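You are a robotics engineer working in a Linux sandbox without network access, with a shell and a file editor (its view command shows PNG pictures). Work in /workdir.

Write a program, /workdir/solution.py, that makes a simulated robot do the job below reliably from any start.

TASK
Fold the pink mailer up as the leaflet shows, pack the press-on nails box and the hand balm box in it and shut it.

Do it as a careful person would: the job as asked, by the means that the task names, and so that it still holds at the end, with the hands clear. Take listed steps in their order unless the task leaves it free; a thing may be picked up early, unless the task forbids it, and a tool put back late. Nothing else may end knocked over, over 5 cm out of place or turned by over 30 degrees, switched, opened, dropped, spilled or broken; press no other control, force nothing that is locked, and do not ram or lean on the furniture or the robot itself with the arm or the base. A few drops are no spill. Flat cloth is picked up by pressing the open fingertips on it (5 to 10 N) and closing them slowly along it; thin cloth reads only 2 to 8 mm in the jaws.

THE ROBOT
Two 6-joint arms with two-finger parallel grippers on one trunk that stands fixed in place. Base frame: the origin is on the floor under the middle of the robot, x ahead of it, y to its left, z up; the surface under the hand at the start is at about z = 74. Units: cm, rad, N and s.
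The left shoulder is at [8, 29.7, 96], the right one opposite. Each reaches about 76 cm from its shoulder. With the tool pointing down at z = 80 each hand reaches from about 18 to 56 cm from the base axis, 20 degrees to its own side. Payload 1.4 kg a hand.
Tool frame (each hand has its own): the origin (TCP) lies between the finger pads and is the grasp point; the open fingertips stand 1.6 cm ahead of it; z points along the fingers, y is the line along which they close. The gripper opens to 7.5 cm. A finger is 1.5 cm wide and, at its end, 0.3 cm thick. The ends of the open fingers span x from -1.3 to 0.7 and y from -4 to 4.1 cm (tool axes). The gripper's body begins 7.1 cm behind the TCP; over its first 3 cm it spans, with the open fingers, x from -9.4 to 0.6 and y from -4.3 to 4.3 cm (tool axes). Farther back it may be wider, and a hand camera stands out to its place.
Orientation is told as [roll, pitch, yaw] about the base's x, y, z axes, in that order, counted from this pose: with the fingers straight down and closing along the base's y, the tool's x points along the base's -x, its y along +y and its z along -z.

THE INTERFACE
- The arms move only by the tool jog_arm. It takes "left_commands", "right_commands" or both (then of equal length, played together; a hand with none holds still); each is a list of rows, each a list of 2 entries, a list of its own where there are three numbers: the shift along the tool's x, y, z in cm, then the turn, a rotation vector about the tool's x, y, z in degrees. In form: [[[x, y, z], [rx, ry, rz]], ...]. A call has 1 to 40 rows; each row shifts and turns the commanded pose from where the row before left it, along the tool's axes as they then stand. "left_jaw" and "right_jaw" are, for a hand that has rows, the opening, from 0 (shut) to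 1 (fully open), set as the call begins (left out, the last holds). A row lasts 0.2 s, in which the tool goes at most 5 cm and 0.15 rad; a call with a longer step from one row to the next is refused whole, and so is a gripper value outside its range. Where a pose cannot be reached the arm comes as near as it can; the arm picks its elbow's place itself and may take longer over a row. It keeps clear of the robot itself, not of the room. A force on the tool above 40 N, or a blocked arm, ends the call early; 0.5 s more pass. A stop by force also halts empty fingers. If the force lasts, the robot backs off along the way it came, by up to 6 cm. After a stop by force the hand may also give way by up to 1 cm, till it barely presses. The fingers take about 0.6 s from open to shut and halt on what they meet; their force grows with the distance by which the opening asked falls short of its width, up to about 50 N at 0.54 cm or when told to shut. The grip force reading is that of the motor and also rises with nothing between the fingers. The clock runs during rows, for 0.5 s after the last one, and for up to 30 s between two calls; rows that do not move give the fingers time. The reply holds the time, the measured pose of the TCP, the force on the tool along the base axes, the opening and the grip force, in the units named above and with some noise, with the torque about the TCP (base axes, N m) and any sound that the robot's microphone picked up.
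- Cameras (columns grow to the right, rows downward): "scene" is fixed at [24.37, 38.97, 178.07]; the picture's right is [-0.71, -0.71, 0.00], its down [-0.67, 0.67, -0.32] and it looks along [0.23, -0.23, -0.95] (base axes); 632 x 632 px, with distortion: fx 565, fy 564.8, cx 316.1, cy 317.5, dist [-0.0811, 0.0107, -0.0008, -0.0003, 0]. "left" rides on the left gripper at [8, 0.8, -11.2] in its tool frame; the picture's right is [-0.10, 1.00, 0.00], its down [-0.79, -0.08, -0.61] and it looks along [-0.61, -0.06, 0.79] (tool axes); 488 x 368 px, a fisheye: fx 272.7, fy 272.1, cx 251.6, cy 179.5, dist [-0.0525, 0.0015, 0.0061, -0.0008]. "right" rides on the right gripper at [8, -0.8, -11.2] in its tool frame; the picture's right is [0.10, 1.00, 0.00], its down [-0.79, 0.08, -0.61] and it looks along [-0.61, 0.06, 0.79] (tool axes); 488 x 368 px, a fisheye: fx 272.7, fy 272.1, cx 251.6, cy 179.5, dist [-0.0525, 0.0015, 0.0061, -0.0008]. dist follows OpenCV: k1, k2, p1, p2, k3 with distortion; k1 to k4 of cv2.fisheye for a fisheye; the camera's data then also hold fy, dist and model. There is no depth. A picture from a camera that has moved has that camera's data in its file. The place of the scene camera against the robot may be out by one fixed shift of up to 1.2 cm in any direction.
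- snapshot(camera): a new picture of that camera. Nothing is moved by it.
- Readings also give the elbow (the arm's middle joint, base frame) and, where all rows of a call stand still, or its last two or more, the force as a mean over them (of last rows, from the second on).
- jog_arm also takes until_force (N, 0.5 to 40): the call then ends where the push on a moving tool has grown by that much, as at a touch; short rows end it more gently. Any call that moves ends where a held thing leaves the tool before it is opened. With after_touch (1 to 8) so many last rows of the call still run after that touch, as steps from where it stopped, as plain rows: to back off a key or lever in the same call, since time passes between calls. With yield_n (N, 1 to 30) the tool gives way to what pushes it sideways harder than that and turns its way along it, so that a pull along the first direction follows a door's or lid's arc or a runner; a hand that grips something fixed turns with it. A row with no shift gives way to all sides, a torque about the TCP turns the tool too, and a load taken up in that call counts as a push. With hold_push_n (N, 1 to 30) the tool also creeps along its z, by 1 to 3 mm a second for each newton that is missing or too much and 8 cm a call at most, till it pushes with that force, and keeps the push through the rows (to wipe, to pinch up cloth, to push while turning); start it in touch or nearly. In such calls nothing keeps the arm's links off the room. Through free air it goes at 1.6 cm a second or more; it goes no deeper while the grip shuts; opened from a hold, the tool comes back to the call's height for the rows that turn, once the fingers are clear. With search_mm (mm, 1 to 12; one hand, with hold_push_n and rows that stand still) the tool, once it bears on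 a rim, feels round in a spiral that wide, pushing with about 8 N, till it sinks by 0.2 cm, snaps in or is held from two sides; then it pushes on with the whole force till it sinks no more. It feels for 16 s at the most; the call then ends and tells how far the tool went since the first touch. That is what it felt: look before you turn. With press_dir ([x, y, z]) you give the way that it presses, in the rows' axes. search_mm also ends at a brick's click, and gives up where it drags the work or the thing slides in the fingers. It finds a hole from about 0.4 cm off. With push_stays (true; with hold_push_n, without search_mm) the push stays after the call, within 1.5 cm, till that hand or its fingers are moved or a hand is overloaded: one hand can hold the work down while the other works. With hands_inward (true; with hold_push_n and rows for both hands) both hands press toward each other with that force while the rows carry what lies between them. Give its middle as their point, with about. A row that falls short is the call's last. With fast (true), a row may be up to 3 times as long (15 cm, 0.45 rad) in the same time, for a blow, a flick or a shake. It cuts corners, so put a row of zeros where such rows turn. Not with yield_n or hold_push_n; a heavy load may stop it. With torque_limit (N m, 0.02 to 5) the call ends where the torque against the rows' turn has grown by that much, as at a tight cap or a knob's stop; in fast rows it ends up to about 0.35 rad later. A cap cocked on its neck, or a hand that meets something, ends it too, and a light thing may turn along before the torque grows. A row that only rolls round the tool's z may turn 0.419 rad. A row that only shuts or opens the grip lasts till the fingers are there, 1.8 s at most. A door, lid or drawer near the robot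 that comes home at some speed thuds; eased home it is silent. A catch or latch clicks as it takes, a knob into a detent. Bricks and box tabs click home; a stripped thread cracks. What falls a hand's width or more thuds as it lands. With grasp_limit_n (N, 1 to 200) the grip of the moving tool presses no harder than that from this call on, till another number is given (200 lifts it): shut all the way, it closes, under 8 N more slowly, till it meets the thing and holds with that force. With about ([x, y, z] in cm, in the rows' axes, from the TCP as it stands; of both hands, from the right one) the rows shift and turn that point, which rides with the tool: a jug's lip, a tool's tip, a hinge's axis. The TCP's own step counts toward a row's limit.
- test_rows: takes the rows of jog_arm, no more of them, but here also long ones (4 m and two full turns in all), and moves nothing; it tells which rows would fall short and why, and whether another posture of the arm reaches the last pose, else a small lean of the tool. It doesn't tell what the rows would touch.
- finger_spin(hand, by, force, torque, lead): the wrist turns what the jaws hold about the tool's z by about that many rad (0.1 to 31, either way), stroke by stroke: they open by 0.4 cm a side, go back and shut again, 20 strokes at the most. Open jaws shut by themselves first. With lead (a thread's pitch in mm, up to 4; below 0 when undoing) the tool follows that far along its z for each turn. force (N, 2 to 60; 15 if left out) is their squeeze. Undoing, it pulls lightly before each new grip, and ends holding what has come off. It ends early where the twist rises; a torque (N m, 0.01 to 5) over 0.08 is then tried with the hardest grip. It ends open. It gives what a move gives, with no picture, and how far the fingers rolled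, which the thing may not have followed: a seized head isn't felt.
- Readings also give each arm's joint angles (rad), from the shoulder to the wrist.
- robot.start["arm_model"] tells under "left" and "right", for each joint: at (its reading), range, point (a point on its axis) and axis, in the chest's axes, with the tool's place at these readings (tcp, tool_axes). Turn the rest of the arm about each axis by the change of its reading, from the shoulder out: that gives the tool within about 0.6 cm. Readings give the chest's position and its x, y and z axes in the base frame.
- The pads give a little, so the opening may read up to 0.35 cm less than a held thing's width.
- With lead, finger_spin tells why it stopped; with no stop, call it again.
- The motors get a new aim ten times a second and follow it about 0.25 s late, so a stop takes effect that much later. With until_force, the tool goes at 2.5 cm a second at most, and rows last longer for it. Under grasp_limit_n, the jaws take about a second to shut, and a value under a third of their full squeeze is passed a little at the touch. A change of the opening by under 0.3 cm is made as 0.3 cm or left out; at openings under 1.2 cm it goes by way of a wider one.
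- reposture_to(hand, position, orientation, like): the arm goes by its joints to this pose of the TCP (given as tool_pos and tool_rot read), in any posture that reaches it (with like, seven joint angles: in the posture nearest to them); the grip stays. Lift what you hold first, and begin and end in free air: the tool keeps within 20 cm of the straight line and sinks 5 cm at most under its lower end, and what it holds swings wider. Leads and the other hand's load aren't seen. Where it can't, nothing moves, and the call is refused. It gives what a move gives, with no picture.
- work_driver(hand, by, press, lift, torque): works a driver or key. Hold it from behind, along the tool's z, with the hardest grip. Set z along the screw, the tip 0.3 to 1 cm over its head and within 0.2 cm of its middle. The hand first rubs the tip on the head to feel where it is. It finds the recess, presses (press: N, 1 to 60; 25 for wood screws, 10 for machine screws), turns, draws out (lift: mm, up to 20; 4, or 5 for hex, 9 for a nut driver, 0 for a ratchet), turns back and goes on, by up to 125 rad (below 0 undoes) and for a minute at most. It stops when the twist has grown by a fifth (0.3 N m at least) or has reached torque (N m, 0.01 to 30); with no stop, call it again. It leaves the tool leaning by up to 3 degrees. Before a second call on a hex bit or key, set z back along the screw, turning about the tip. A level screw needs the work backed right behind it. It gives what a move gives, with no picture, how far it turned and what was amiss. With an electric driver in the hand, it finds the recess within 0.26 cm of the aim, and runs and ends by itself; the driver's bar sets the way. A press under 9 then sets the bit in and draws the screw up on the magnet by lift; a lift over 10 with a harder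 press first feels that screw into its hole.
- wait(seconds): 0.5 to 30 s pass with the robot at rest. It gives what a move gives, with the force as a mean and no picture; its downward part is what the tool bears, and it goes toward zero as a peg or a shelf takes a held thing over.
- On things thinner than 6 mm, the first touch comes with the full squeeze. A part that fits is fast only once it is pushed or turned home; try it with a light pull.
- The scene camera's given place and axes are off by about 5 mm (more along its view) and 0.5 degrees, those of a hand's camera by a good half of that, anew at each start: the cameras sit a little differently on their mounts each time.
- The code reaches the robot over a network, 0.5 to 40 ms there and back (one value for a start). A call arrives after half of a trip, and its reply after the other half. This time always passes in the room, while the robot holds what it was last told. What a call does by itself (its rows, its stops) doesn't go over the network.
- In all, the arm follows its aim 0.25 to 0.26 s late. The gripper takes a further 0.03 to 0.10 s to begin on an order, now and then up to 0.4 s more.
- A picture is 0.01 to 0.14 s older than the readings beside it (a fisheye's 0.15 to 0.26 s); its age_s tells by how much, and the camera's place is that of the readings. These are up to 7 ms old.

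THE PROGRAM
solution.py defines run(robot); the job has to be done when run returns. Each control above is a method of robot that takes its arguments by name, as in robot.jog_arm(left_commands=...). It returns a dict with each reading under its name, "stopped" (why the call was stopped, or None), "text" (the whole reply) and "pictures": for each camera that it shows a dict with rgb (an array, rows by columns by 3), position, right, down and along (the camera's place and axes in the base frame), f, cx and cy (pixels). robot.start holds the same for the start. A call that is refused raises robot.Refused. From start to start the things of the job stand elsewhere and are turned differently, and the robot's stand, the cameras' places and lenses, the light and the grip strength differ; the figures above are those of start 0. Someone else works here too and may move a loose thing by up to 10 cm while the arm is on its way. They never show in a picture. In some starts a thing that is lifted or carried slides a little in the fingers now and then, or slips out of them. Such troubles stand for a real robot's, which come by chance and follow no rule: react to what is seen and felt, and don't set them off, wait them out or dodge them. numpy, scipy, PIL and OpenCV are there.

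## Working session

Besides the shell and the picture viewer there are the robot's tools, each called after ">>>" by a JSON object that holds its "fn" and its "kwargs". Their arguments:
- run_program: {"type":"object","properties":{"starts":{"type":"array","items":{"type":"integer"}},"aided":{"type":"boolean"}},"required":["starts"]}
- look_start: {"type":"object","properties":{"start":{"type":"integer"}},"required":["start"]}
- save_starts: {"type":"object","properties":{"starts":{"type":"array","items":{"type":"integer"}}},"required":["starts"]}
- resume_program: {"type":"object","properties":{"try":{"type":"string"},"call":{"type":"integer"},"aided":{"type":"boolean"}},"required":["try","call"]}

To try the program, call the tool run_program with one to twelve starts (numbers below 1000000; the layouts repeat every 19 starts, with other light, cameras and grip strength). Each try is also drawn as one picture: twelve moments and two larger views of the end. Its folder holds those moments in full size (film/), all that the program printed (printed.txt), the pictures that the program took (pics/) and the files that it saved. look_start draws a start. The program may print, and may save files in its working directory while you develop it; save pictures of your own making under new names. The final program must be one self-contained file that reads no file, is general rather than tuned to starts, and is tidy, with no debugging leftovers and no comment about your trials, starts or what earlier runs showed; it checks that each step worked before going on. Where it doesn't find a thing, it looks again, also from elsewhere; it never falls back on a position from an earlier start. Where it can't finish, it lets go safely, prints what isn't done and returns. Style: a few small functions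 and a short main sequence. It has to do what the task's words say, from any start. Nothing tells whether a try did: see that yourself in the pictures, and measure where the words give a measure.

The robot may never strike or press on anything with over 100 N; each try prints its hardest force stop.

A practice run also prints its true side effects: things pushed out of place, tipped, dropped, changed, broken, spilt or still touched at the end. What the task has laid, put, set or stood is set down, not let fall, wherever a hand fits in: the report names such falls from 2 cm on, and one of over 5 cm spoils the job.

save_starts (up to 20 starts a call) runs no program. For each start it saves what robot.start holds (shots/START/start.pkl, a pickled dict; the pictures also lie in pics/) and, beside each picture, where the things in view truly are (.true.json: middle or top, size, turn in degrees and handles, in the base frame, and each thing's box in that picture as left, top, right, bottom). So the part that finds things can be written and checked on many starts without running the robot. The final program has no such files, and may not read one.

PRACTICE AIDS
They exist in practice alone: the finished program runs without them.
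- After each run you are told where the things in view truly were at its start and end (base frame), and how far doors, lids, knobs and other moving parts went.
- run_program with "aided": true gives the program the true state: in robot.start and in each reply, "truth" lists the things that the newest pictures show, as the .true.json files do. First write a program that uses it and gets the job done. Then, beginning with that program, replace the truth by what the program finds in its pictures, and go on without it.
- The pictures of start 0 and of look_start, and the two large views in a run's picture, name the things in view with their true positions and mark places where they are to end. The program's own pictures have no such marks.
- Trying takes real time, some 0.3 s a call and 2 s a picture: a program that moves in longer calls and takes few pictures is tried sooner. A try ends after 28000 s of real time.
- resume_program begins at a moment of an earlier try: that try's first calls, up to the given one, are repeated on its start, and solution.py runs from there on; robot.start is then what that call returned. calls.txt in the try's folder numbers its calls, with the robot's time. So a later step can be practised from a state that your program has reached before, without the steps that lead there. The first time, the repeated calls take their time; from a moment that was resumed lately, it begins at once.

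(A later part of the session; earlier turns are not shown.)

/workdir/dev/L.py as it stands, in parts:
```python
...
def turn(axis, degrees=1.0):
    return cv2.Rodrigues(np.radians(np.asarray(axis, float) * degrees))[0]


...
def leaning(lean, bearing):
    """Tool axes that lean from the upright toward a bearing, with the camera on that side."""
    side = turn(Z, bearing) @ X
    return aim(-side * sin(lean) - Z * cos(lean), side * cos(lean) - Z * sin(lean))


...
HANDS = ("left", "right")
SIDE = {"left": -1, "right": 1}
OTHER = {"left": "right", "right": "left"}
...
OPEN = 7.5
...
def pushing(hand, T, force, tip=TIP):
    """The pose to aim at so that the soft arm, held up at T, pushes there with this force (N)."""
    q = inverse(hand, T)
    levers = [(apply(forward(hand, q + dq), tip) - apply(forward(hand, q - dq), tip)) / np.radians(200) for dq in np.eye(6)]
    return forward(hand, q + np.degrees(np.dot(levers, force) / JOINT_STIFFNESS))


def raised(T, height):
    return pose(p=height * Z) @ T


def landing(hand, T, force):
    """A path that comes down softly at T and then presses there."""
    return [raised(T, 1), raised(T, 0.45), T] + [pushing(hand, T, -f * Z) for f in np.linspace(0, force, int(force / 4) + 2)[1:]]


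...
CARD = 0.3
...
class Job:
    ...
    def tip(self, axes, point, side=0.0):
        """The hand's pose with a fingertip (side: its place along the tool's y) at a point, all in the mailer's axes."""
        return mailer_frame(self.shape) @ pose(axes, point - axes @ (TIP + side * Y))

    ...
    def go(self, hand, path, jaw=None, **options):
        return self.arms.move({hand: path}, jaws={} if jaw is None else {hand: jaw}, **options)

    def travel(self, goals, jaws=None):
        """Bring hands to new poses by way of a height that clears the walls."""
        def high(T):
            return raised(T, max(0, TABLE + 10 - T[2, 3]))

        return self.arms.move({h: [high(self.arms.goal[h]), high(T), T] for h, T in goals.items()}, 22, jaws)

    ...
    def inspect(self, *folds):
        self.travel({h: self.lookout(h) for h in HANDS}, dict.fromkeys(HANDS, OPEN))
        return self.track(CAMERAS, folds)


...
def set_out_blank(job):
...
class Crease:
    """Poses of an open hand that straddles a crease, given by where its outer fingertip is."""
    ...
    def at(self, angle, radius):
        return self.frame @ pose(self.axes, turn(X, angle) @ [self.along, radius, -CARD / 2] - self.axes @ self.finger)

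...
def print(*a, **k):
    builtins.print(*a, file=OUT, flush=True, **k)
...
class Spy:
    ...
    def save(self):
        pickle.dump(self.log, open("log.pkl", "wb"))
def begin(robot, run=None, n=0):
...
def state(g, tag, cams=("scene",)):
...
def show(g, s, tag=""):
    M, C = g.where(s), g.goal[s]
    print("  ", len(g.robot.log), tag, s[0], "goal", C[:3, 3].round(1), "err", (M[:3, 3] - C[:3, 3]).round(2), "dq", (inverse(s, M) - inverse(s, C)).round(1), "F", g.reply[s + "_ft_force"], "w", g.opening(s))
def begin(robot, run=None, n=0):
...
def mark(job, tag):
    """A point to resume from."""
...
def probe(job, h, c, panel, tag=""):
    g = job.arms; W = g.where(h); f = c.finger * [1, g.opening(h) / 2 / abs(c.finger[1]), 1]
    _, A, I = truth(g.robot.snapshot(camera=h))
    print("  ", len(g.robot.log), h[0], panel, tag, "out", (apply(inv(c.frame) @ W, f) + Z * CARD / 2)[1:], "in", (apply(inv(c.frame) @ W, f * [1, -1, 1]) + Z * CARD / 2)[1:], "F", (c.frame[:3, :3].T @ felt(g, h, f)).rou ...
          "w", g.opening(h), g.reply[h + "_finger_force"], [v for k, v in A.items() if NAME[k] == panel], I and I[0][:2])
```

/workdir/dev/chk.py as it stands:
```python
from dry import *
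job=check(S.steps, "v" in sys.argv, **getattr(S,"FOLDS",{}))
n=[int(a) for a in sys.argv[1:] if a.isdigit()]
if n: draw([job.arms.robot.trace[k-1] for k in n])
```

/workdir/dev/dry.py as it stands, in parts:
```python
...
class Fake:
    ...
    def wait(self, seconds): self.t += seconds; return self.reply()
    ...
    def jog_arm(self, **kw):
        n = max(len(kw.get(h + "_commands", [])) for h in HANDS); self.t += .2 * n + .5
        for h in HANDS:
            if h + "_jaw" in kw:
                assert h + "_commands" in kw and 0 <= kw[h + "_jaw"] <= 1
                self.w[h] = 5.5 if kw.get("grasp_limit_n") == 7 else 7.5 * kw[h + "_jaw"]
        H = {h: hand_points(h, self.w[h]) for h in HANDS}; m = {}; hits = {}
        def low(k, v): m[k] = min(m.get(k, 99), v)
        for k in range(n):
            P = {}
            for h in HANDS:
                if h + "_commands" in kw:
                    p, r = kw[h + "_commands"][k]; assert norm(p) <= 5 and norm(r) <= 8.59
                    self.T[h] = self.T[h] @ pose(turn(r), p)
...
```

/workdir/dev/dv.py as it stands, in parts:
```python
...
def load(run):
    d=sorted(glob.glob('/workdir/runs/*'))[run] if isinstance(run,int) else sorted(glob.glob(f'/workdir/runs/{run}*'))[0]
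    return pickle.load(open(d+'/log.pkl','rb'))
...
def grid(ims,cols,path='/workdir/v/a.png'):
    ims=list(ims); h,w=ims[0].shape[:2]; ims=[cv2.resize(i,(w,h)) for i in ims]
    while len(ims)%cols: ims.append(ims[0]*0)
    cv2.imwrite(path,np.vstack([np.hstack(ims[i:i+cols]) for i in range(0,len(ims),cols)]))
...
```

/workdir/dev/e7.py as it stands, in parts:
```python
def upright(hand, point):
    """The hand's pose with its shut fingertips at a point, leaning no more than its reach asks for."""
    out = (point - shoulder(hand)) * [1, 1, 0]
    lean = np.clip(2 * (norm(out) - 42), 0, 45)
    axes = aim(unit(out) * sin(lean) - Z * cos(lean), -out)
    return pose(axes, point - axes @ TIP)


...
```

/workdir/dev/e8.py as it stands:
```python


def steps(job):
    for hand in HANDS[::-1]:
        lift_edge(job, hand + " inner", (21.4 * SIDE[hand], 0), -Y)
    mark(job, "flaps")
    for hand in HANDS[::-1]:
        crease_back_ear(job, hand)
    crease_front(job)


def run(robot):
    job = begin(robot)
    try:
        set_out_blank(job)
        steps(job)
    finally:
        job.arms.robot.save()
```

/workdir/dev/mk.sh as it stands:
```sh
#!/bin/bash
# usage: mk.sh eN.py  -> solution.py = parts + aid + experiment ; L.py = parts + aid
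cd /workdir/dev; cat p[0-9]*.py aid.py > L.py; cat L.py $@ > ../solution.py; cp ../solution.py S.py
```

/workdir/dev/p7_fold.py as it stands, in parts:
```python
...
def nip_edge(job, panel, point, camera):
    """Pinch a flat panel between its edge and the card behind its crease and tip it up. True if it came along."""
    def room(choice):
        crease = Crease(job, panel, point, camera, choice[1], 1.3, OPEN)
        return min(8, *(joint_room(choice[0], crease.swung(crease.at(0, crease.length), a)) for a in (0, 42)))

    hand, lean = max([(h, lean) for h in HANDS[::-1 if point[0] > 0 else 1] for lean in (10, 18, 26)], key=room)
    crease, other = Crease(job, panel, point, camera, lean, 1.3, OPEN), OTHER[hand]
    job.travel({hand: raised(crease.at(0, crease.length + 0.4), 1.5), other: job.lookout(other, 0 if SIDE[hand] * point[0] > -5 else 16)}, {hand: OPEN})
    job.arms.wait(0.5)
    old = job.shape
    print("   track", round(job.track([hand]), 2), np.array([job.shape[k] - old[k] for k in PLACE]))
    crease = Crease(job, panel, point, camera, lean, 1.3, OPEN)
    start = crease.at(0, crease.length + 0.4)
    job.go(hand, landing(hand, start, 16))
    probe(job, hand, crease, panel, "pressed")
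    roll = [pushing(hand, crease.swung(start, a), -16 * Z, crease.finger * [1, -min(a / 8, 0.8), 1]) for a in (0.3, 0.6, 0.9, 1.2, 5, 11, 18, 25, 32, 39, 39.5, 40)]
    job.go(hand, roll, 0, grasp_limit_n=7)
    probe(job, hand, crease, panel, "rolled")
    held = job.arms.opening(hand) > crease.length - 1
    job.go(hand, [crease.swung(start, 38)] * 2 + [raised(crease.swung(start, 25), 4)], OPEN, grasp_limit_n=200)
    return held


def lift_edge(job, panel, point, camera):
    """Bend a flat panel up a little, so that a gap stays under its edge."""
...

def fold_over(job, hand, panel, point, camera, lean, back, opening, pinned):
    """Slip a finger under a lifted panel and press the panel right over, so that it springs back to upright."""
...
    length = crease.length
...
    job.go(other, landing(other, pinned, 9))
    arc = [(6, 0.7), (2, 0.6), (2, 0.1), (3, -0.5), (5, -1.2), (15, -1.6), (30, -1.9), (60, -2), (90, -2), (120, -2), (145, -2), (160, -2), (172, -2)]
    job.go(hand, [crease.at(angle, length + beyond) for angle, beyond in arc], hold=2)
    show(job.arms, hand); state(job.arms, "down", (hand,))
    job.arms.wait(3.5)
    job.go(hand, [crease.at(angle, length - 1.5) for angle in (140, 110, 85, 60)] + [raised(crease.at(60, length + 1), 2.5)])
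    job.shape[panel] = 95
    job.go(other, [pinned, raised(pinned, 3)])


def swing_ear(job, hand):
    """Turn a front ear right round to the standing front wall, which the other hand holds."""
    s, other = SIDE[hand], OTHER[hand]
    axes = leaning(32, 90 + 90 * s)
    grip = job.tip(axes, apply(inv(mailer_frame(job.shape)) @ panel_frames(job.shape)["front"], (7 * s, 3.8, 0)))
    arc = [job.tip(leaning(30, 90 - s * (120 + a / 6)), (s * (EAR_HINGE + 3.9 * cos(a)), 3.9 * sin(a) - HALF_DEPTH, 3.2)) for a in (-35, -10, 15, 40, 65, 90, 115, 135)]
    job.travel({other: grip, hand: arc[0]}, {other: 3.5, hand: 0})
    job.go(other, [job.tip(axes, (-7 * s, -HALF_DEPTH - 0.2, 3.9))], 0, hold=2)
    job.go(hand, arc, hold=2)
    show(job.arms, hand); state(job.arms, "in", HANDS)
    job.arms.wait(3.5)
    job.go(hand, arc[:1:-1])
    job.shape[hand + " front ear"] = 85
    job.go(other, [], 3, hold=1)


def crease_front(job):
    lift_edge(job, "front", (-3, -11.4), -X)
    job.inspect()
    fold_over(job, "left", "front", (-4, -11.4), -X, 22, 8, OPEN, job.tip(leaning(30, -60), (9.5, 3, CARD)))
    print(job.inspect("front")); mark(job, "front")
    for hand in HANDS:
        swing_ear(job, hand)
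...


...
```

>>> {"fn": "run_program", "kwargs": {"starts": [8,10], "aided": true}}

```text
start 8: the program ran to its end; ended at 210 s after 161 calls; force stops 0; side effects: none; picture: runs/029_start8/film.png
truly, at the start (base frame, cm): pink mailer middle [26.1, 8.5, 74.1], turned -93.0 degrees; press-on nails box middle [46.8, -28.3, 75.6], turned -105.0 degrees; pink mailer inside top [26.5, 8.5, 74.3], turned -93.0 degrees; hand balm box middle [55.8, -30.7, 75.6], turned -105.0 degrees; guest towel middle [23.6, -49.0, 76.1], its own corners [[19.2, -44.2, 74.3], [25.2, -50.5, 74.6], [31.5, -59.0, 74.6], [28.8, -38.4, 74.5]], 35% lying open; pink mailer back wall middle [34.7, 8.0, 74.1], turned to -0.0 degrees (shut 90.0, open 0.0); pink mailer front wall middle [17.6, 8.9, 74.1], turned to 0.0 degrees (shut 90.0, open 0.0); pink mailer left outer wall middle [26.8, 20.7, 74.1], turned to -0.0 degrees (shut 90.0, open 0.0); pink mailer right outer wall middle [25.5, -3.7, 74.1], turned to -0.0 degrees (shut 90.0, open 0.0); pink mailer left back ear middle [35.1, 19.5, 74.1], turned to 0.0 degrees (shut 90.0, open 0.0); pink mailer left front ear middle [18.3, 20.4, 74.1], turned to -0.0 degrees (shut 90.0, open 0.0); pink mailer right back ear middle [33.9, -3.4, 74.1], turned to 0.0 degrees (shut 90.0, open 0.0); pink mailer right front ear middle [17.1, -2.5, 74.1], turned to -0.0 degrees (shut 90.0, open 0.0); pink mailer left wall top middle [26.9, 24.0, 74.1], turned to 0.0 degrees (shut 90.0, open 0.0); pink mailer right wall top middle [25.3, -7.0, 74.1], turned to 0.0 degrees (shut 90.0, open 0.0); pink mailer lid middle [43.1, 7.6, 74.1], turned to -0.0 degrees (shut 90.0, open 0.0)
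truly, at the end (base frame, cm): pink mailer middle [38.8, 8.0, 74.2], turned -98.0 degrees; press-on nails box middle [46.8, -28.3, 75.6], turned -105.0 degrees; pink mailer inside top [39.2, 7.9, 74.3], turned -98.0 degrees; hand balm box middle [55.8, -30.7, 75.6], turned -105.0 degrees; pink mailer left inner wall middle [41.3, 26.3, 75.2], turned to 17.5 degrees (shut 90.0, open 0.0); pink mailer right inner wall middle [36.4, -10.5, 74.7], turned to 10.2 degrees (shut 90.0, open 0.0); pink mailer left wall top middle [40.9, 23.3, 74.2], turned to 2.1 degrees (shut 90.0, open 0.0); pink mailer right wall top middle [36.8, -7.4, 74.2], turned to 0.7 degrees (shut 90.0, open 0.0); pink mailer left front ear middle [32.1, 20.4, 75.0], turned to 0.0 degrees (shut 90.0, open 0.0); pink mailer left outer wall middle [40.5, 20.1, 74.2], turned to 0.1 degrees (shut 90.0, open 0.0); pink mailer right outer wall middle [37.2, -4.2, 74.2], turned to 0.0 degrees (shut 90.0, open 0.0); pink mailer right front ear middle [29.1, -2.3, 75.0], turned to 0.0 degrees (shut 90.0, open 0.0); pink mailer right back ear middle [46.0, -1.8, 76.7], turned to 96.2 degrees (shut 90.0, open 0.0); pink mailer left back ear middle [48.3, 15.3, 76.7], turned to 99.9 degrees (shut 90.0, open 0.0); pink mailer front wall middle [30.5, 9.1, 75.0], turned to 17.8 degrees (shut 90.0, open 0.0); pink mailer back wall middle [47.3, 6.8, 74.2], turned to -0.3 degrees (shut 90.0, open 0.0)
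truly, parts that move: pink mailer back wall turns from 90 (shut) to 0 (open) degrees: -0 at the start, -1.5 to -0 on the way, -0.3 at the end; pink mailer front wall turns from 90 (shut) to 0 (open) degrees: 0 at the start, 0 to 55.6 on the way, 17.8 at the end; pink mailer left outer wall turns from 90 (shut) to 0 (open) degrees: -0 at the start, -0.1 to 0.1 on the way, 0.1 at the end; pink mailer right outer wall turns from 90 (shut) to 0 (open) degrees: -0 at the start, -0.1 to -0 on the way, 0 at the end; pink mailer left back ear turns from 90 (shut) to 0 (open) degrees: 0 at the start, 0 to 172 on the way, 99.9 at the end; pink mailer left front ear turns from 90 (shut) to 0 (open) degrees: -0 at the start, -0 to -0 on the way, 0 at the end; pink mailer right back ear turns from 90 (shut) to 0 (open) degrees: 0 at the start, 0 to 166.4 on the way, 96.2 at the end; pink mailer right front ear turns from 90 (shut) to 0 (open) degrees: -0 at the start, -0 to -0 on the way, 0 at the end

start 10: the program ran to its end; ended at 188 s after 140 calls; force stops 0; side effects: none; picture: runs/029_start10/film.png
truly, at the start (base frame, cm): pink mailer middle [23.1, 21.4, 74.1], turned -75.0 degrees; press-on nails box middle [42.0, -9.3, 75.6], turned -92.0 degrees; pink mailer inside top [23.5, 21.5, 74.3], turned -75.0 degrees; hand balm box middle [51.3, -9.6, 75.6], turned -92.0 degrees; pink mailer back wall middle [31.3, 23.7, 74.1], turned to -0.0 degrees (shut 90.0, open 0.0); pink mailer lid middle [39.4, 25.9, 74.1], turned to -0.0 degrees (shut 90.0, open 0.0); pink mailer right back ear middle [34.2, 12.5, 74.1], turned to 0.0 degrees (shut 90.0, open 0.0); pink mailer right lid wing middle [42.2, 15.9, 74.1], turned to 0.0 degrees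 (shut 90.0, open 0.0); pink mailer right outer wall middle [26.3, 9.6, 74.1], turned to -0.0 degrees (shut 90.0, open 0.0); pink mailer left back ear middle [28.2, 34.7, 74.1], turned to 0.0 degrees (shut 90.0, open 0.0); guest towel middle [23.6, -39.0, 76.1], its own corners [[19.2, -34.2, 74.3], [25.2, -40.5, 74.6], [31.5, -49.0, 74.6], [28.8, -28.4, 74.5]], 35% lying open; pink mailer left lid wing middle [36.8, 35.9, 74.1], turned to 0.0 degrees (shut 90.0, open 0.0); pink mailer tuck flap middle [47.2, 28.0, 74.1], turned to -0.0 degrees (shut 90.0, open 0.0); pink mailer right wall top middle [27.2, 6.5, 74.1], turned to 0.0 degrees (shut 90.0, open 0.0); pink mailer left outer wall middle [19.8, 33.2, 74.1], turned to -0.0 degrees (shut 90.0, open 0.0); pink mailer front wall middle [14.9, 19.1, 74.1], turned to 0.0 degrees (shut 90.0, open 0.0)
truly, at the end (base frame, cm): pink mailer middle [39.1, 19.7, 74.2], turned -101.0 degrees; press-on nails box middle [42.0, -9.3, 75.6], turned -92.0 degrees; pink mailer inside top [39.5, 19.6, 74.3], turned -101.0 degrees; hand balm box middle [51.3, -9.6, 75.6], turned -92.0 degrees; pink mailer right inner wall middle [35.6, 1.5, 74.8], turned to 12.9 degrees (shut 90.0, open 0.0); pink mailer left inner wall middle [42.6, 38.0, 74.6], turned to 8.0 degrees (shut 90.0, open 0.0); pink mailer right front ear middle [28.8, 10.0, 74.9], turned to 0.0 degrees (shut 90.0, open 0.0); pink mailer right wall top middle [36.2, 4.5, 74.2], turned to 0.4 degrees (shut 90.0, open 0.0); pink mailer left front ear middle [33.1, 32.6, 74.9], turned to 0.1 degrees (shut 90.0, open 0.0); pink mailer left wall top middle [42.0, 34.9, 74.2], turned to 0.5 degrees (shut 90.0, open 0.0); pink mailer right outer wall middle [36.8,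 7.7, 74.2], turned to -0.0 degrees (shut 90.0, open 0.0); pink mailer left outer wall middle [41.4, 31.8, 74.2], turned to 0.2 degrees (shut 90.0, open 0.0); pink mailer right back ear middle [45.8, 9.7, 76.6], turned to 98.8 degrees (shut 90.0, open 0.0); pink mailer left back ear middle [49.0, 26.6, 76.6], turned to 99.8 degrees (shut 90.0, open 0.0); pink mailer front wall middle [30.9, 21.3, 74.9], turned to 16.2 degrees (shut 90.0, open 0.0); order board middle [46.5, -9.5, 74.4], turned -92.0 degrees
truly, parts that move: pink mailer back wall turns from 90 (shut) to 0 (open) degrees: -0 at the start, -1 to -0 on the way, -0.2 at the end; pink mailer lid turns from 90 (shut) to 0 (open) degrees: -0 at the start, -0 to -0 on the way, 0 at the end; pink mailer right back ear turns from 90 (shut) to 0 (open) degrees: 0 at the start, 0 to 171.2 on the way, 98.8 at the end; pink mailer right lid wing turns from 90 (shut) to 0 (open) degrees: 0 at the start, 0 to 1.2 on the way, 1.2 at the end; pink mailer right outer wall turns from 90 (shut) to 0 (open) degrees: -0 at the start, -0.1 to 0.4 on the way, -0 at the end; pink mailer left back ear turns from 90 (shut) to 0 (open) degrees: 0 at the start, 0 to 172 on the way, 99.8 at the end; pink mailer left lid wing turns from 90 (shut) to 0 (open) degrees: 0 at the start, 0 to 0.1 on the way, 0.1 at the end; pink mailer tuck flap turns from 90 (shut) to 0 (open) degrees: -0 at the start, -0 to -0 on the way, 0 at the end
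```

```bash
cd /workdir && cat > o.sh <<'E'
#!/bin/bash
for f in runs/$1*/out.txt; do echo "== $f"; sed -e 's/left /l/g; s/right /r/g; s/front ear/FE/g; s/back ear/BE/g; s/  */ /g; s/, 74\.[12]\]/]/; s/hand out of reach, approached as far as the arm can//' $f | grep -vE "${2:-^$}" | cut -c1-${3:-220}; done
E
chmod +x o.sh; ./o.sh 029 drag
```

```text
== runs/029_start10/out.txt
(34, 21, -94) True
(34, 21, -94) True
True
@@ 19 t=25.8 cal | est x=34.4 y=21.3 yaw=-91.5 | true ([34.3, 21.2], -91.0, 0) 
 track 0.89 [-0.15 -0.92 0.55]
 24 l rinner pressed out [5.71 0.26] in [-1.71 0.49] F [ 3. -15.] w 7.42 0.0 [0.1] [34.3, 21.2]
 26 l rinner rolled out [3.63 4. ] in [-0.81 0.41] F [ 5. -16.] w 5.71 7.4 [37.4] [34.3, 21.2]
 track 0.96 [ 0.19 0.46 -0.24]
 32 l linner pressed out [ 5.89 -0. ] in [-1.6 0.2] F [ 2. -13.] w 7.49 0.0 [0.0] [34.3, 20.7]
 34 l linner rolled out [2.39 2.89] in [-1.21 0.23] F [ 7. -16.] w 4.48 0.0 [-0.6] [34.3, 20.9]
 track 0.93 [-0.02 -0.07 -0.4 ]
 44 l linner pressed out [ 5.88 -0.01] in [-1.58 0.2 ] F [ 2. -13.] w 7.46 0.0 [-0.6] [34.4, 21.2]
 46 l linner rolled out [2.88 3.2 ] in [-1.01 0.23] F [ 7. -16.] w 4.9 0.1 [8.0] [34.4, 21.2]
@@ 47 t=61.0 flaps | est linner=12.0 rinner=12.0 x=34.5 y=21.2 yaw=-91.9 | true ([34.4, 21.2], -91.0, 0) Ri=13 Li=8
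 track 0.82 [ 0.26 -0.61 0.04]
 52 l rBE pressed out [5.35 0.13] in [-2.13 0.33] F [ 3. -14.] w 7.49 0.1 [0.0] [34.5, 21.5]
 54 l rBE rolled out [2.22 3.29] in [-1.62 0.3 ] F [ 7. -16.] w 4.87 0.0 [14.8] [34.6, 21.2]
 62 r goal [42.5 15.3 77.2] err [ 0.21 -0.16 0.3 ] dq [-0.1 -0.5 0. 0.4 0.5 -0.1] F [-2.4, -4.6, 2.7] w 3.99
## 63 t=82.6 down ([34.8, 20.7], -92.0, 0) Li=8 RB=171 | - Ri,RF,Lw,T
0.9094650205761317
@@ 70 t=92.2 rBE | est linner=12.0 rinner=12.0 rBE=98.5 x=35.0 y=20.7 yaw=-92.1 | true ([34.8, 20.7], -92.0, 0) Ri=13 Li=8 RB=99
 track 0.98 [ 0.1 -0.17 -0.32]
 75 l lBE pressed out [ 5.53 -0.02] in [-1.93 0.2 ] F [ 3. -12.] w 7.46 0.0 [0.1] [34.8, 20.7]
 77 l lBE rolled out [3.1 3.55] in [-0.88 0.3 ] F [ 4. -15.] w 5.14 3.8 [44.8] [34.8, 20.3]
 85 l goal [42.8 25. 77.2] err [0.31 0.35 0.11] dq [-0.3 -0.1 -0.3 -0. 0.4 -0. ] F [-0.5, 2.0, 3.8] w 3.95
## 86 t=115.9 down ([34.7, 20.1], -92.0, 0) Ri=13 RB=99 LB=172 | - Li,LF,Rw,T
0.8355978260869565
@@ 93 t=125.5 lBE | est linner=12.0 lBE=100.4 rinner=12.0 rBE=98.5 x=34.9 y=20.1 yaw=-92.5 | true ([34.7, 20.1], -92.0, 0) Ri=13 Li=8 RB=99 LB=100
 track 0.94 [-0.07 -0.21 -0.62]
 98 l front pressed out [6.6 0.09] in [-0.82 0.16] F [ 2. -16.] w 7.42 0.1 [0.0] [34.7, 20.1]
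 100 l front rolled out [3.98 3.93] in [-0.44 0.38] F [ 4. -17.] w 5.67 4.4 [41.7] [34.8, 20.1]
 108 l goal [36.7 24.4 77. ] err [-5.46 1.13 -0.74] dq [-0.3 -0.1 1.8 9.7 1.1 0.6] F [-11.7, 1.5, 8.8] w 7.49
## 109 t=146.5 down ([37.4, 20.1], -101.0, 0) F=16 Ri=13 Li=8 RB=99 Rw=1 | - LB,lid,Lw,T
0.8700147710487445
@@ 116 t=155.3 front | est front=12.9 linner=12.0 lBE=100.4 rinner=12.0 rBE=98.5 x=37.6 y=20.1 yaw=-101.5 | true ([37.4, 20.1], -101.0, 0) F=17 Ri=13 Li=8 RB=99 LB=100
 119 l goal [35.7 27.1 78.8] err [-0.07 -0.03 0.04] dq [ 0.1 -0.3 0.3 -0.2 0.1 0.1] F [3.4, 1.1, -3.1] w 0.0
## 121 t=162.4 in ([37.5, 20.3], -100.0, 0) F=13 Ri=13 Li=8 RB=99 LB=100 | - lid,Lw,Rw,T
0.8806404657933042
@@ 128 t=171.4 ear | est front=12.0 linner=12.0 lFE=-4.1 lBE=100.4 rinner=12.0 rBE=98.5 x=37.7 y=20.3 yaw=-100.3 | true ([37.5, 20.3], -100.0, 0) F=13 Ri=13 Li=8 RB=99 LB=100
 131 r goal [33.3 14.5 78.8] err [-0.02 0.06 -0.08] dq [-0.1 -0.1 0.5 -0.8 -0.4 -0.3] F [-2.4, -5.8, 1.4] w 0.0
## 133 t=178.7 in ([39.1, 19.7], -101.0, 0) F=16 Ri=13 Li=8 RB=99 LB=100 | - lid,Lw,Rw,T
0.9307228915662651
@@ 140 t=187.6 ear | est front=16.6 linner=12.0 lFE=-4.1 lBE=100.4 rinner=12.0 rFE=-0.8 rBE=98.5 x=39.3 y=19.7 yaw=-101.0 | true ([39.1, 19.7], -101.0, 0) F=16 Ri=13 Li=8 RB=99 LB=100
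== runs/029_start8/out.txt
(36, 8, -86) True
True
@@ 16 t=18.3 cal | est x=35.1 y=8.8 yaw=-88.8 | true ([36.1, 8.6], -89.0, 0) 
 track 0.97 [ 0.07 -0.15 -0. ]
 21 r rinner pressed out [ 6.12 -0.19] in [-1.38 -0.03] F [ 2. -13.] w 7.5 0.0 [0.0] [36.1, 8.6]
 23 r rinner rolled out [0.94 1.39] in [-0.68 0.25] F [ 3. -14.] w 1.98 0.0 [-0.3] [36.2, 8.3]
 track 0.96 [ 0.13 -0.18 -0.39]
 33 r rinner pressed out [ 6.11 -0.17] in [-1.39 -0.02] F [ 3. -13.] w 7.5 0.0 [-0.3] [36.1, 8.3]
 35 r rinner rolled out [3.58 3.72] in [-0.95 0.19] F [ 2. -14.] w 5.75 5.8 [33.0] [36.2, 8.3]
 track 0.95 [-0.3 0.14 -0.08]
 41 l linner pressed out [ 5.94 -0.12] in [-1.53 0.04] F [ 3. -13.] w 7.47 0.0 [0.0] [36.2, 8.3]
!! call 42 stopped in row 12 (lhand): the held thing lthe tool; the commanded pose is now the measured one []
 43 l linner rolled out [2.17 2.47] in [0.12 0.86] F [ 1. -2.] w 2.6 0.1 [8.3] [36.2, 8.3]
 track 0.9 [-0.19 -0.03 -0.3 ]
 53 l linner pressed out [ 5.77 -0.2 ] in [-1.68 0. ] F [ 3. -12.] w 7.45 0.0 [8.3] [36.2, 8.2]
 55 l linner rolled out [3.55 3.76] in [-1.13 0.14] F [ 3. -14.] w 5.92 4.7 [44.7] [36.2, 8.3]
@@ 56 t=69.8 flaps | est linner=12.0 rinner=12.0 x=35.0 y=8.3 yaw=-88.7 | true ([36.2, 8.3], -88.0, 0) Rt=1 Lt=10 Ri=10 Li=45
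 track 0.89 [ 0.11 -0.69 0.14]
 61 l rBE pressed out [ 5.45 -0.19] in [-2.05 0.03] F [ 2. -12.] w 7.5 0.1 [0.0] [36.2, 8.3]
 63 l rBE rolled out [2.31 2.81] in [-1.23 0.09] F [ 3. -14.] w 4.47 0.1 [19.2] [36.2, 8.2]
 71 r goal [43.3 3.1 77.2] err [ 0.34 -0.22 0.31] dq [-0.4 -0.4 -0.2 0.4 0.2 -0.2] F [-3.2, -3.3, 2.6] w 4.0
## 72 t=91.9 down ([36.4, 7.9], -88.0, 0) Rt=1 Lt=2 Li=18 RB=166 | - Ri,RF,Lw,T
0.9354413702239789
@@ 79 t=101.2 rBE | est linner=12.0 rinner=12.0 rBE=97.7 x=35.4 y=8.0 yaw=-88.2 | true ([36.5, 7.9], -88.0, 0) Rt=1 Lt=2 Ri=10 Li=18 RB=96
 track 0.87 [-0.18 -0.07 -0.54]
 84 l lBE pressed out [ 5.29 -0.27] in [-2.15 -0.05] F [ 3. -12.] w 7.45 0.0 [0.1] [36.4, 7.9]
 86 l lBE rolled out [3.07 3.64] in [-1.64 0.08] F [ 2. -13.] w 5.9 4.4 [49.1] [36.4, 7.8]
 94 l goal [42.9 13.3 77.2] err [0.41 0.09 0.13] dq [-0.2 -0.1 0.7 -2.2 0.5 1.3] F [-4.2, 3.2, 4.4] w 4.0
## 95 t=124.0 down ([36.5, 7.8], -88.0, 0) Rt=1 Lt=2 Ri=10 RB=96 LB=172 | - Li,LF,Rw,T
0.9141025641025641
@@ 102 t=133.6 lBE | est linner=12.0 lBE=97.4 rinner=12.0 rBE=97.7 x=35.4 y=7.9 yaw=-88.2 | true ([36.5, 7.8], -88.0, 0) Rt=1 Lt=2 Ri=10 Li=18 RB=96 LB=100
 track 0.82 [-0.27 -0.14 -0.67]
 107 l front pressed out [ 6.12 -0.04] in [-1.35 0.18] F [ 2. -12.] w 7.47 0.0 [0.0] [36.5, 7.8]
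 109 l front rolled out [2.61 2.92] in [-1.08 0.18] F [ 4. -16.] w 4.6 0.2 [10.3] [36.3, 7.8]
 track 0.66 [-0.55 -0.06 -1.12]
 119 l front pressed out [ 6.08 -0.04] in [-1.36 0.18] F [ 3. -13.] w 7.45 0.0 [10.3] [36.3, 7.8]
 121 l front rolled out [3.62 3.79] in [-1.04 0.18] F [ 4. -16.] w 5.9 4.9 [55.6] [36.2, 7.7]
 129 l goal [36.7 12.2 77. ] err [-5.19 1.25 -0.8 ] dq [ 0.6 -0.7 2.2 8.5 -3.7 1.4] F [-13.3, 4.1, 11.8] w 7.5
## 130 t=167.8 down ([38.8, 8.0], -98.0, 0) F=30 Rt=1 Lt=2 Ri=10 Li=18 RB=96 Rw=1 | - LB,lid,Lw,T
0.9076704545454546
@@ 137 t=176.6 front | est front=23.0 linner=12.0 lBE=97.4 rinner=12.0 rBE=97.7 x=37.8 y=8.0 yaw=-97.4 | true ([38.8, 8.0], -98.0, 0) F=24 Rt=1 Lt=2 Ri=10 Li=18 RB=96 LB=100 Rw=1
 140 l goal [35.4 14.9 78.8] err [ 0.2 -0.33 -0.14] dq [-0. 0.3 0.9 -2.8 -0.6 0.9] F [3.4, -1.0, -0.5] w 0.0
## 142 t=183.8 in ([38.8, 8.0], -98.0, 0) F=18 Rt=1 Lt=2 Ri=10 Li=18 RB=96 LB=100 | - lid,Lw,Rw,T
0.8603351955307262
@@ 149 t=192.7 ear | est front=18.9 linner=12.0 lFE=-2.6 lBE=97.4 rinner=12.0 rBE=97.7 x=37.8 y=8.1 yaw=-97.4 | true ([38.8, 8.0], -98.0, 0) F=18 Rt=1 Lt=2 Ri=10 Li=18 RB=96 LB=100
 152 r goal [33.7 2.1 78.8] err [ 0.05 0.07 -0.05] dq [-0.1 0.1 -0. -0.3 -0.4 -0. ] F [-1.6, -3.6, 1.5] w 0.0
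## 154 t=200.6 in ([38.8, 8.0], -98.0, 0) F=18 Rt=1 Lt=2 Ri=10 Li=18 RB=96 LB=100 | - lid,Lw,Rw,T
0.9226441631504922
@@ 161 t=209.5 ear | est front=17.4 linner=12.0 lFE=-2.6 lBE=97.4 rinner=12.0 rFE=-0.3 rBE=97.7 x=37.8 y=8.1 yaw=-97.6 | true ([38.8, 8.0], -98.0, 0) F=18 Rt=1 Lt=2 Ri=10 Li=18 RB=96 LB=100
```

```bash
cd /workdir/dev && python3 - <<'E'
from dv import *
ims=[]
for run,i in (("029_start8",130),("029_start10",109),("029_start8",121)):
    L=load(run); ims.append(list(L[i-1]['r']['pictures'].values())[0]['rgb'][:,:,::-1])
grid(ims,3)
E
ls ../runs/029_start8/film; sed -n 120,131p ../runs/029_start8/calls.txt | cut -c1-150
```

```text
00_0s.png
01_11s.png
02_30s.png
03_47s.png
04_65s.png
05_88s.png
06_101s.png
07_124s.png
08_143s.png
09_160s.png
10_193s.png
11_210s.png
120 155.9 s jog_arm
121 155.9 s snapshot
122 157.6 s jog_arm
123 160.0 s jog_arm
124 160.0 s snapshot
125 160.1 s snapshot
126 160.1 s snapshot
127 162.5 s jog_arm
128 164.2 s jog_arm
129 167.8 s jog_arm
130 167.8 s snapshot
131 171.8 s wait
```

View /workdir/v/a.png

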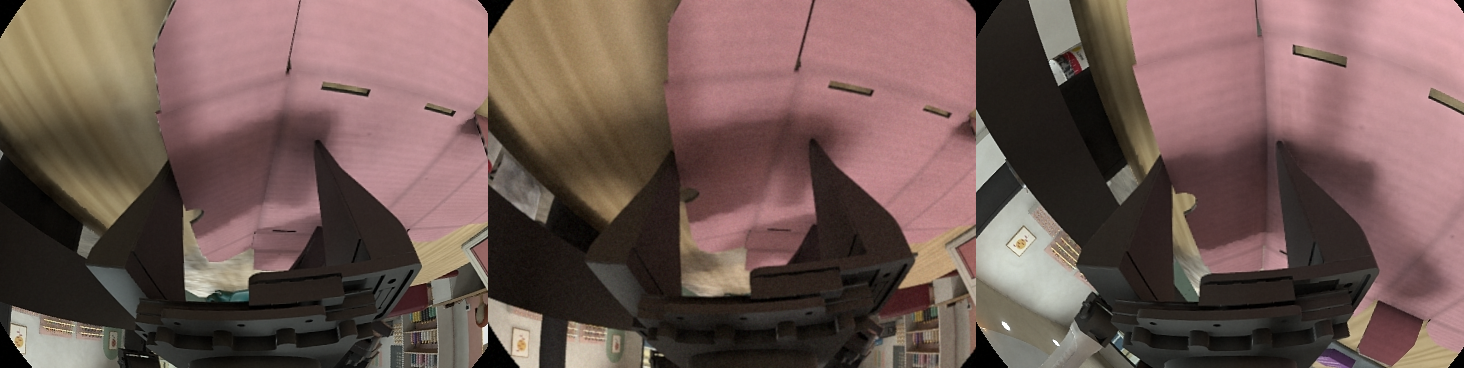

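```bash
cd /workdir/dev && sed -n 100,108p ../runs/029_start10/calls.txt && cat > e9.py <<'E'

FOLDS = dict(front=16, left_back_ear=99, right_back_ear=99)
def steps(job):
    job.inspect()
    hand, other, panel = "left", "right", "front"
    crease = Crease(job, panel, (-4, -11.4), -X, 22, 8, OPEN); length = crease.length
    pinned = job.tip(leaning(30, -60), (9.5, 3, CARD))
    job.travel({hand: crease.at(15, length + 0.9), other: raised(pinned, 2)}, {hand: OPEN, other: OPEN})
    job.go(other, landing(other, pinned, 9))
    for arc in ([(6, 0.7), (2, 0.6), (2, 0.1), (3, -0.5)], [(5, -1.2)], [(15, -1.6)], [(30, -1.9)], [(45, -2)], [(60, -2)], [(90, -2)], [(120, -2)]):
        job.go(hand, [crease.at(angle, length + beyond) for angle, beyond in arc])
        probe(job, hand, crease, panel, arc[-1]); state(job.arms, "", ("right",))


def run(robot):
    job = begin(robot, "029_start10", 102)
    try:
        steps(job)
    finally:
        job.arms.robot.save()
E
./mk.sh e9.py
```

```text
100 134.9 s snapshot
101 136.4 s jog_arm
102 138.7 s jog_arm
103 138.7 s snapshot
104 138.8 s snapshot
105 138.9 s snapshot
106 141.3 s jog_arm
107 143.0 s jog_arm
108 146.5 s jog_arm
```

>>> {"fn": "resume_program", "kwargs": {"try": "029_start10", "call": 102, "aided": true}}

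```text
start 10: the program ran to its end; ended at 151 s after 30 calls; force stops 0; side effects: order box is still touched; order box right side is still touched; picture: runs/030_start10/film.png
truly, at the start (base frame, cm): pink mailer middle [23.1, 21.4, 74.1], turned -75.0 degrees; press-on nails box middle [42.0, -9.3, 75.6], turned -92.0 degrees; pink mailer inside top [23.5, 21.5, 74.3], turned -75.0 degrees; hand balm box middle [51.3, -9.6, 75.6], turned -92.0 degrees; pink mailer back wall middle [31.3, 23.7, 74.1], turned to -0.0 degrees (shut 90.0, open 0.0); pink mailer lid middle [39.4, 25.9, 74.1], turned to -0.0 degrees (shut 90.0, open 0.0); pink mailer right back ear middle [34.2, 12.5, 74.1], turned to 0.0 degrees (shut 90.0, open 0.0); pink mailer right lid wing middle [42.2, 15.9, 74.1], turned to 0.0 degrees (shut 90.0, open 0.0); pink mailer right outer wall middle [26.3, 9.6, 74.1], turned to -0.0 degrees (shut 90.0, open 0.0); pink mailer left back ear middle [28.2, 34.7, 74.1], turned to 0.0 degrees (shut 90.0, open 0.0); guest towel middle [23.6, -39.0, 76.1], its own corners [[19.2, -34.2, 74.3], [25.2, -40.5, 74.6], [31.5, -49.0, 74.6], [28.8, -28.4, 74.5]], 35% lying open; pink mailer left lid wing middle [36.8, 35.9, 74.1], turned to 0.0 degrees (shut 90.0, open 0.0); pink mailer tuck flap middle [47.2, 28.0, 74.1], turned to -0.0 degrees (shut 90.0, open 0.0); pink mailer right wall top middle [27.2, 6.5, 74.1], turned to 0.0 degrees (shut 90.0, open 0.0); pink mailer left outer wall middle [19.8, 33.2, 74.1], turned to -0.0 degrees (shut 90.0, open 0.0); pink mailer front wall middle [14.9, 19.1, 74.1], turned to 0.0 degrees (shut 90.0, open 0.0)
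truly, at the end (base frame, cm): pink mailer middle [35.7, 20.3, 74.2], turned -96.0 degrees; press-on nails box middle [42.0, -9.3, 75.6], turned -92.0 degrees; pink mailer inside top [36.1, 20.3, 74.3], turned -96.0 degrees; hand balm box middle [51.3, -9.6, 75.6], turned -92.0 degrees; pink mailer right outer wall middle [34.4, 8.2, 74.1], turned to -0.0 degrees (shut 90.0, open 0.0); pink mailer right wall top middle [34.1, 4.9, 74.2], turned to 0.4 degrees (shut 90.0, open 0.0); pink mailer right back ear middle [43.2, 10.9, 76.6], turned to 98.9 degrees (shut 90.0, open 0.0); pink mailer front wall middle [27.3, 21.2, 75.0], turned to 17.3 degrees (shut 90.0, open 0.0); pink mailer right inner wall middle [33.8, 1.8, 74.8], turned to 12.9 degrees (shut 90.0, open 0.0); pink mailer left outer wall middle [36.9, 32.5, 74.2], turned to 0.0 degrees (shut 90.0, open 0.0); pink mailer left front ear middle [28.6, 32.6, 75.0], turned to 0.1 degrees (shut 90.0, open 0.0); pink mailer right front ear middle [26.3, 9.8, 75.0], turned to 0.0 degrees (shut 90.0, open 0.0); pink mailer left back ear middle [44.9, 28.0, 76.6], turned to 100.0 degrees (shut 90.0, open 0.0); pink mailer back wall middle [44.2, 19.5, 74.2], turned to 0.0 degrees (shut 90.0, open 0.0); pink mailer left wall top middle [37.3, 35.7, 74.2], turned to 0.5 degrees (shut 90.0, open 0.0); pink mailer right lid wing middle [51.6, 8.3, 74.2], turned to 0.5 degrees (shut 90.0, open 0.0)
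truly, parts that move: pink mailer back wall turns from 90 (shut) to 0 (open) degrees: -0 at the start, -0 to -0 on the way, 0 at the end; pink mailer lid turns from 90 (shut) to 0 (open) degrees: -0 at the start, -0 to -0 on the way, 0 at the end; pink mailer right back ear turns from 90 (shut) to 0 (open) degrees: 0 at the start, 0 to 171.2 on the way, 98.9 at the end; pink mailer right lid wing turns from 90 (shut) to 0 (open) degrees: 0 at the start, 0 to 0.5 on the way, 0.5 at the end; pink mailer right outer wall turns from 90 (shut) to 0 (open) degrees: -0 at the start, -0.1 to 0.5 on the way, -0 at the end; pink mailer left back ear turns from 90 (shut) to 0 (open) degrees: 0 at the start, 0 to 172 on the way, 100 at the end; pink mailer left lid wing turns from 90 (shut) to 0 (open) degrees: 0 at the start, 0 to 0.1 on the way, 0.1 at the end; pink mailer tuck flap turns from 90 (shut) to 0 (open) degrees: -0 at the start, -0 to -0 on the way, 0 at the end
```

```bash
cd /workdir && ./o.sh 030 drag 130
```

```text
== runs/030_start10/out.txt
 110 l front (3, -0.5) out [6.64 0.06] in [-0.82 0.72] F [-1. 0.] w 7.49 0.4 [16.5] [34.8, 20.1]
## 111 t=145.7 ([34.8, 20.1], -93.0, 0) F=16 Ri=13 Li=8 RB=99 | - LB,lid,Lw,T
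 113 l front (5, -1.2) out [5.25 0.22] in [-2.17 1.02] F [-1. -0.] w 7.46 1.0 [16.5] [34.8, 20.1]
## 114 t=146.4 ([34.8, 20.1], -93.0, 0) F=16 Ri=13 Li=8 RB=99 | - LB,lid,Lw,T
 116 l front (15, -1.6) out [5.02 0.85] in [-2.4 1.64] F [-1. 2.] w 7.46 0.3 [22.9] [34.8, 20.1]
## 117 t=147.2 ([34.8, 20.1], -93.0, 0) F=23 Ri=13 Li=8 RB=99 | - LB,lid,Lw,T
 119 l front (30, -1.9) out [4.77 1.62] in [-2.65 2.34] F [-1. 3.] w 7.46 0.9 [28.4] [34.8, 20.1]
## 120 t=147.9 ([34.8, 20.1], -93.0, 0) F=28 Ri=13 Li=8 RB=99 | - LB,lid,Lw,T
 122 l front (45, -2) out [4.65 2.24] in [-2.82 2.84] F [-1. 5.] w 7.49 1.2 [31.1] [34.8, 20.2]
## 123 t=148.7 ([34.8, 20.2], -93.0, 0) F=31 Ri=13 RB=99 LB=100 | - Li,lid,Lw,T
 125 l front (60, -2) out [4.31 2.95] in [-3.16 3.43] F [-2. 3.] w 7.49 1.2 [34.0] [35.0, 20.2]
## 126 t=149.4 ([35.0, 20.2], -93.0, 1) F=34 Ri=13 RB=99 LB=100 | - Li,lid,Lw,T
 128 l front (90, -2) out [0.55 3.68] in [-6.85 4.58] F [-0. 1.] w 7.46 0.0 [17.3] [35.7, 20.3]
## 129 t=150.3 ([35.7, 20.3], -96.0, 0) F=17 Ri=13 RB=99 LB=100 | - Li,lid,Lw,T
 131 l front (120, -2) out [-1.42 3.33] in [-8.82 4.28] F [-0. 1.] w 7.46 0.0 [17.3] [35.7, 20.3]
## 132 t=151.1 ([35.7, 20.3], -96.0, 0) F=17 Ri=13 RB=99 LB=100 | - Li,lid,Lw,T
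```

```bash
cd /workdir/dev
python3 - <<'E'
s=open('p7_fold.py').read()
a=s.index("def fold_over"); b=s.index("def swing_ear")
s=s[:a]+'''def fold_over(job, hand, panel, point, camera, lean, back, opening, pinned, force):
    """Slip a finger under a lifted panel and press the panel right over, so that it springs back to upright."""
    crease, other = Crease(job, panel, point, camera, lean, back, opening), OTHER[hand]
    length = crease.length
    job.travel({hand: crease.at(15, length + 0.9), other: raised(pinned, 2)}, {hand: opening, other: OPEN})
    job.go(other, landing(other, pinned, 6 + 3 * force))
    arc = [(5, -1), (15, -1.4), (30, -1.6), (45, -1.6), (60, -1.6), (90, -1.7), (120, -2), (145, -2), (160, -2), (172, -2)]
    sweep = [pushing(hand, crease.at(a, length + beyond), crease.frame[:3, :3] @ turn(X, max(a, 70)) @ Z * force, crease.finger) for a, beyond in arc]
    job.go(hand, [crease.at(a, length + beyond) for a, beyond in ((6, 0.7), (2, 0.6), (2, 0.1), (3, -0.5))] + sweep, hold=2, speed=12)
    show(job.arms, hand); state(job.arms, "down", (hand,))
    job.arms.wait(3.5)
    job.go(hand, [crease.at(angle, length - 1.5) for angle in (140, 110, 85, 60)] + [raised(crease.at(60, length + 1), 2.5)])
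    job.shape[panel] = 98
    job.go(other, [pinned, raised(pinned, 3)])
    print(job.inspect(panel)); mark(job, panel)


'''+s[b:s.index("def crease_front")]+'''def crease_all(job):
    for hand in HANDS[::-1]:
        lift_edge(job, hand + " inner", (21.4 * SIDE[hand], 0), -Y)
        lift_edge(job, hand + " back ear", (14.15 * SIDE[hand], 8), -Y)
    lift_edge(job, "front", (-3, -11.4), -X)
    job.inspect(); mark(job, "lifted")
    fold_over(job, "left", "front", (-2.5, -11.4), -X, 30, 8, OPEN, job.tip(leaning(37, 0), (8.2, 5, CARD)), 4.5)
    for hand in HANDS:
        swing_ear(job, hand)
        print(job.inspect("front", hand + " front ear")); mark(job, "ear")
    for hand, s in SIDE.items():
        pinned = job.tip(leaning(28, -30), (8, 7, CARD)) if hand == "left" else job.tip(leaning(5, -110), (-4, 11, CARD))
        fold_over(job, hand, hand + " back ear", (14.15 * s, 8.5), -Y, 15, 35, 4, pinned, 1)
'''
s=s.replace("grasp_limit_n=7)","grasp_limit_n=7.9)").replace("crease.length - 1\n","crease.length - 0.5\n")
open('p7_fold.py','w').write(s)
open('e8.py','w').write('''

def steps(job):
    crease_all(job)


def run(robot):
    job = begin(robot)
    try:
        set_out_blank(job)
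        steps(job)
    finally:
        job.arms.robot.save()
''')
s=open('dry.py').read().replace('== 7 else','== 7.9 else'); open('dry.py','w').write(s)
E
./mk.sh e8.py && python3 chk.py
```

```text
#163 lift_edge:3>nip_edge:14(5) plate=1.6b
#205 crease_all:6>fold_over:5(1) R>right back ear:fing=0.8b7
#222 crease_all:6>fold_over:8(1) R>right back ear:fing=0.8b15
#228 crease_all:6>fold_over:11(1) R>right back ear:fing=0.8b5
#232 crease_all:6>fold_over:13(1) R>right back ear:fing=0.8b0
#251 crease_all:8>swing_ear:7(1) R>front:fing=0.4c2
#261 crease_all:8>swing_ear:8(1) R>front:fing=0.4c9 L>front:fing=0.6a9
#267 crease_all:8>swing_ear:11(1) L>front:fing=0.6a0 R>front:fing=0.4c5
#298 crease_all:8>swing_ear:8(2) R>front:fing=0.9b9
#304 crease_all:8>swing_ear:11(2) R>front:fing=0.9b0
#332 crease_all:12>fold_over:5(1) R>right back ear:fing=1.8a5
#348 crease_all:12>fold_over:8(1) R>right back ear:fing=1.8a15
#354 crease_all:12>fold_over:11(1) R>right back ear:fing=1.8a5
#357 crease_all:12>fold_over:13(1) R>right back ear:fing=1.8a0
#402 crease_all:12>fold_over:8(2) hands=0.5b
#408 crease_all:12>fold_over:11(2) hands=0.7b
time 131
```

```bash
cd /workdir/dev && python3 - <<'E'
s=open('p7_fold.py').read()
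s=s.replace("(8.2, 5, CARD)","(7.7, 5, CARD)").replace("(-2.5, -11.4), -X, 30","(-2.8, -11.4), -X, 30").replace("(8, 7, CARD)","(5.5, 7, CARD)").replace("leaning(5, -110), (-4, 11, CARD)","leaning(12, -100), (-6, 15, CARD)")
s=s.replace('''    job.go(hand, arc, hold=2)
''','''    job.shape["front"] = 88
    job.go(hand, arc, hold=2)
''')
open('p7_fold.py','w').write(s)
E
./mk.sh e8.py && python3 chk.py
```

```text
#163 lift_edge:3>nip_edge:14(5) plate=1.6b
#251 crease_all:8>swing_ear:7(1) R>front:fing=0.4c2
#267 crease_all:8>swing_ear:12(1) L>left front ear:fing=0.3b5
#288 crease_all:8>swing_ear:7(2) L>left front ear:fing=-0.2a2
#298 crease_all:8>swing_ear:9(2) L>left front ear:fing=-0.2a9 R>front:fing=-0.4c9
#304 crease_all:8>swing_ear:12(2) L>left front ear:fing=-0.2a5 R>right front ear:fing=0.1a5 R>front:fing=-0.4c0
time 131
```

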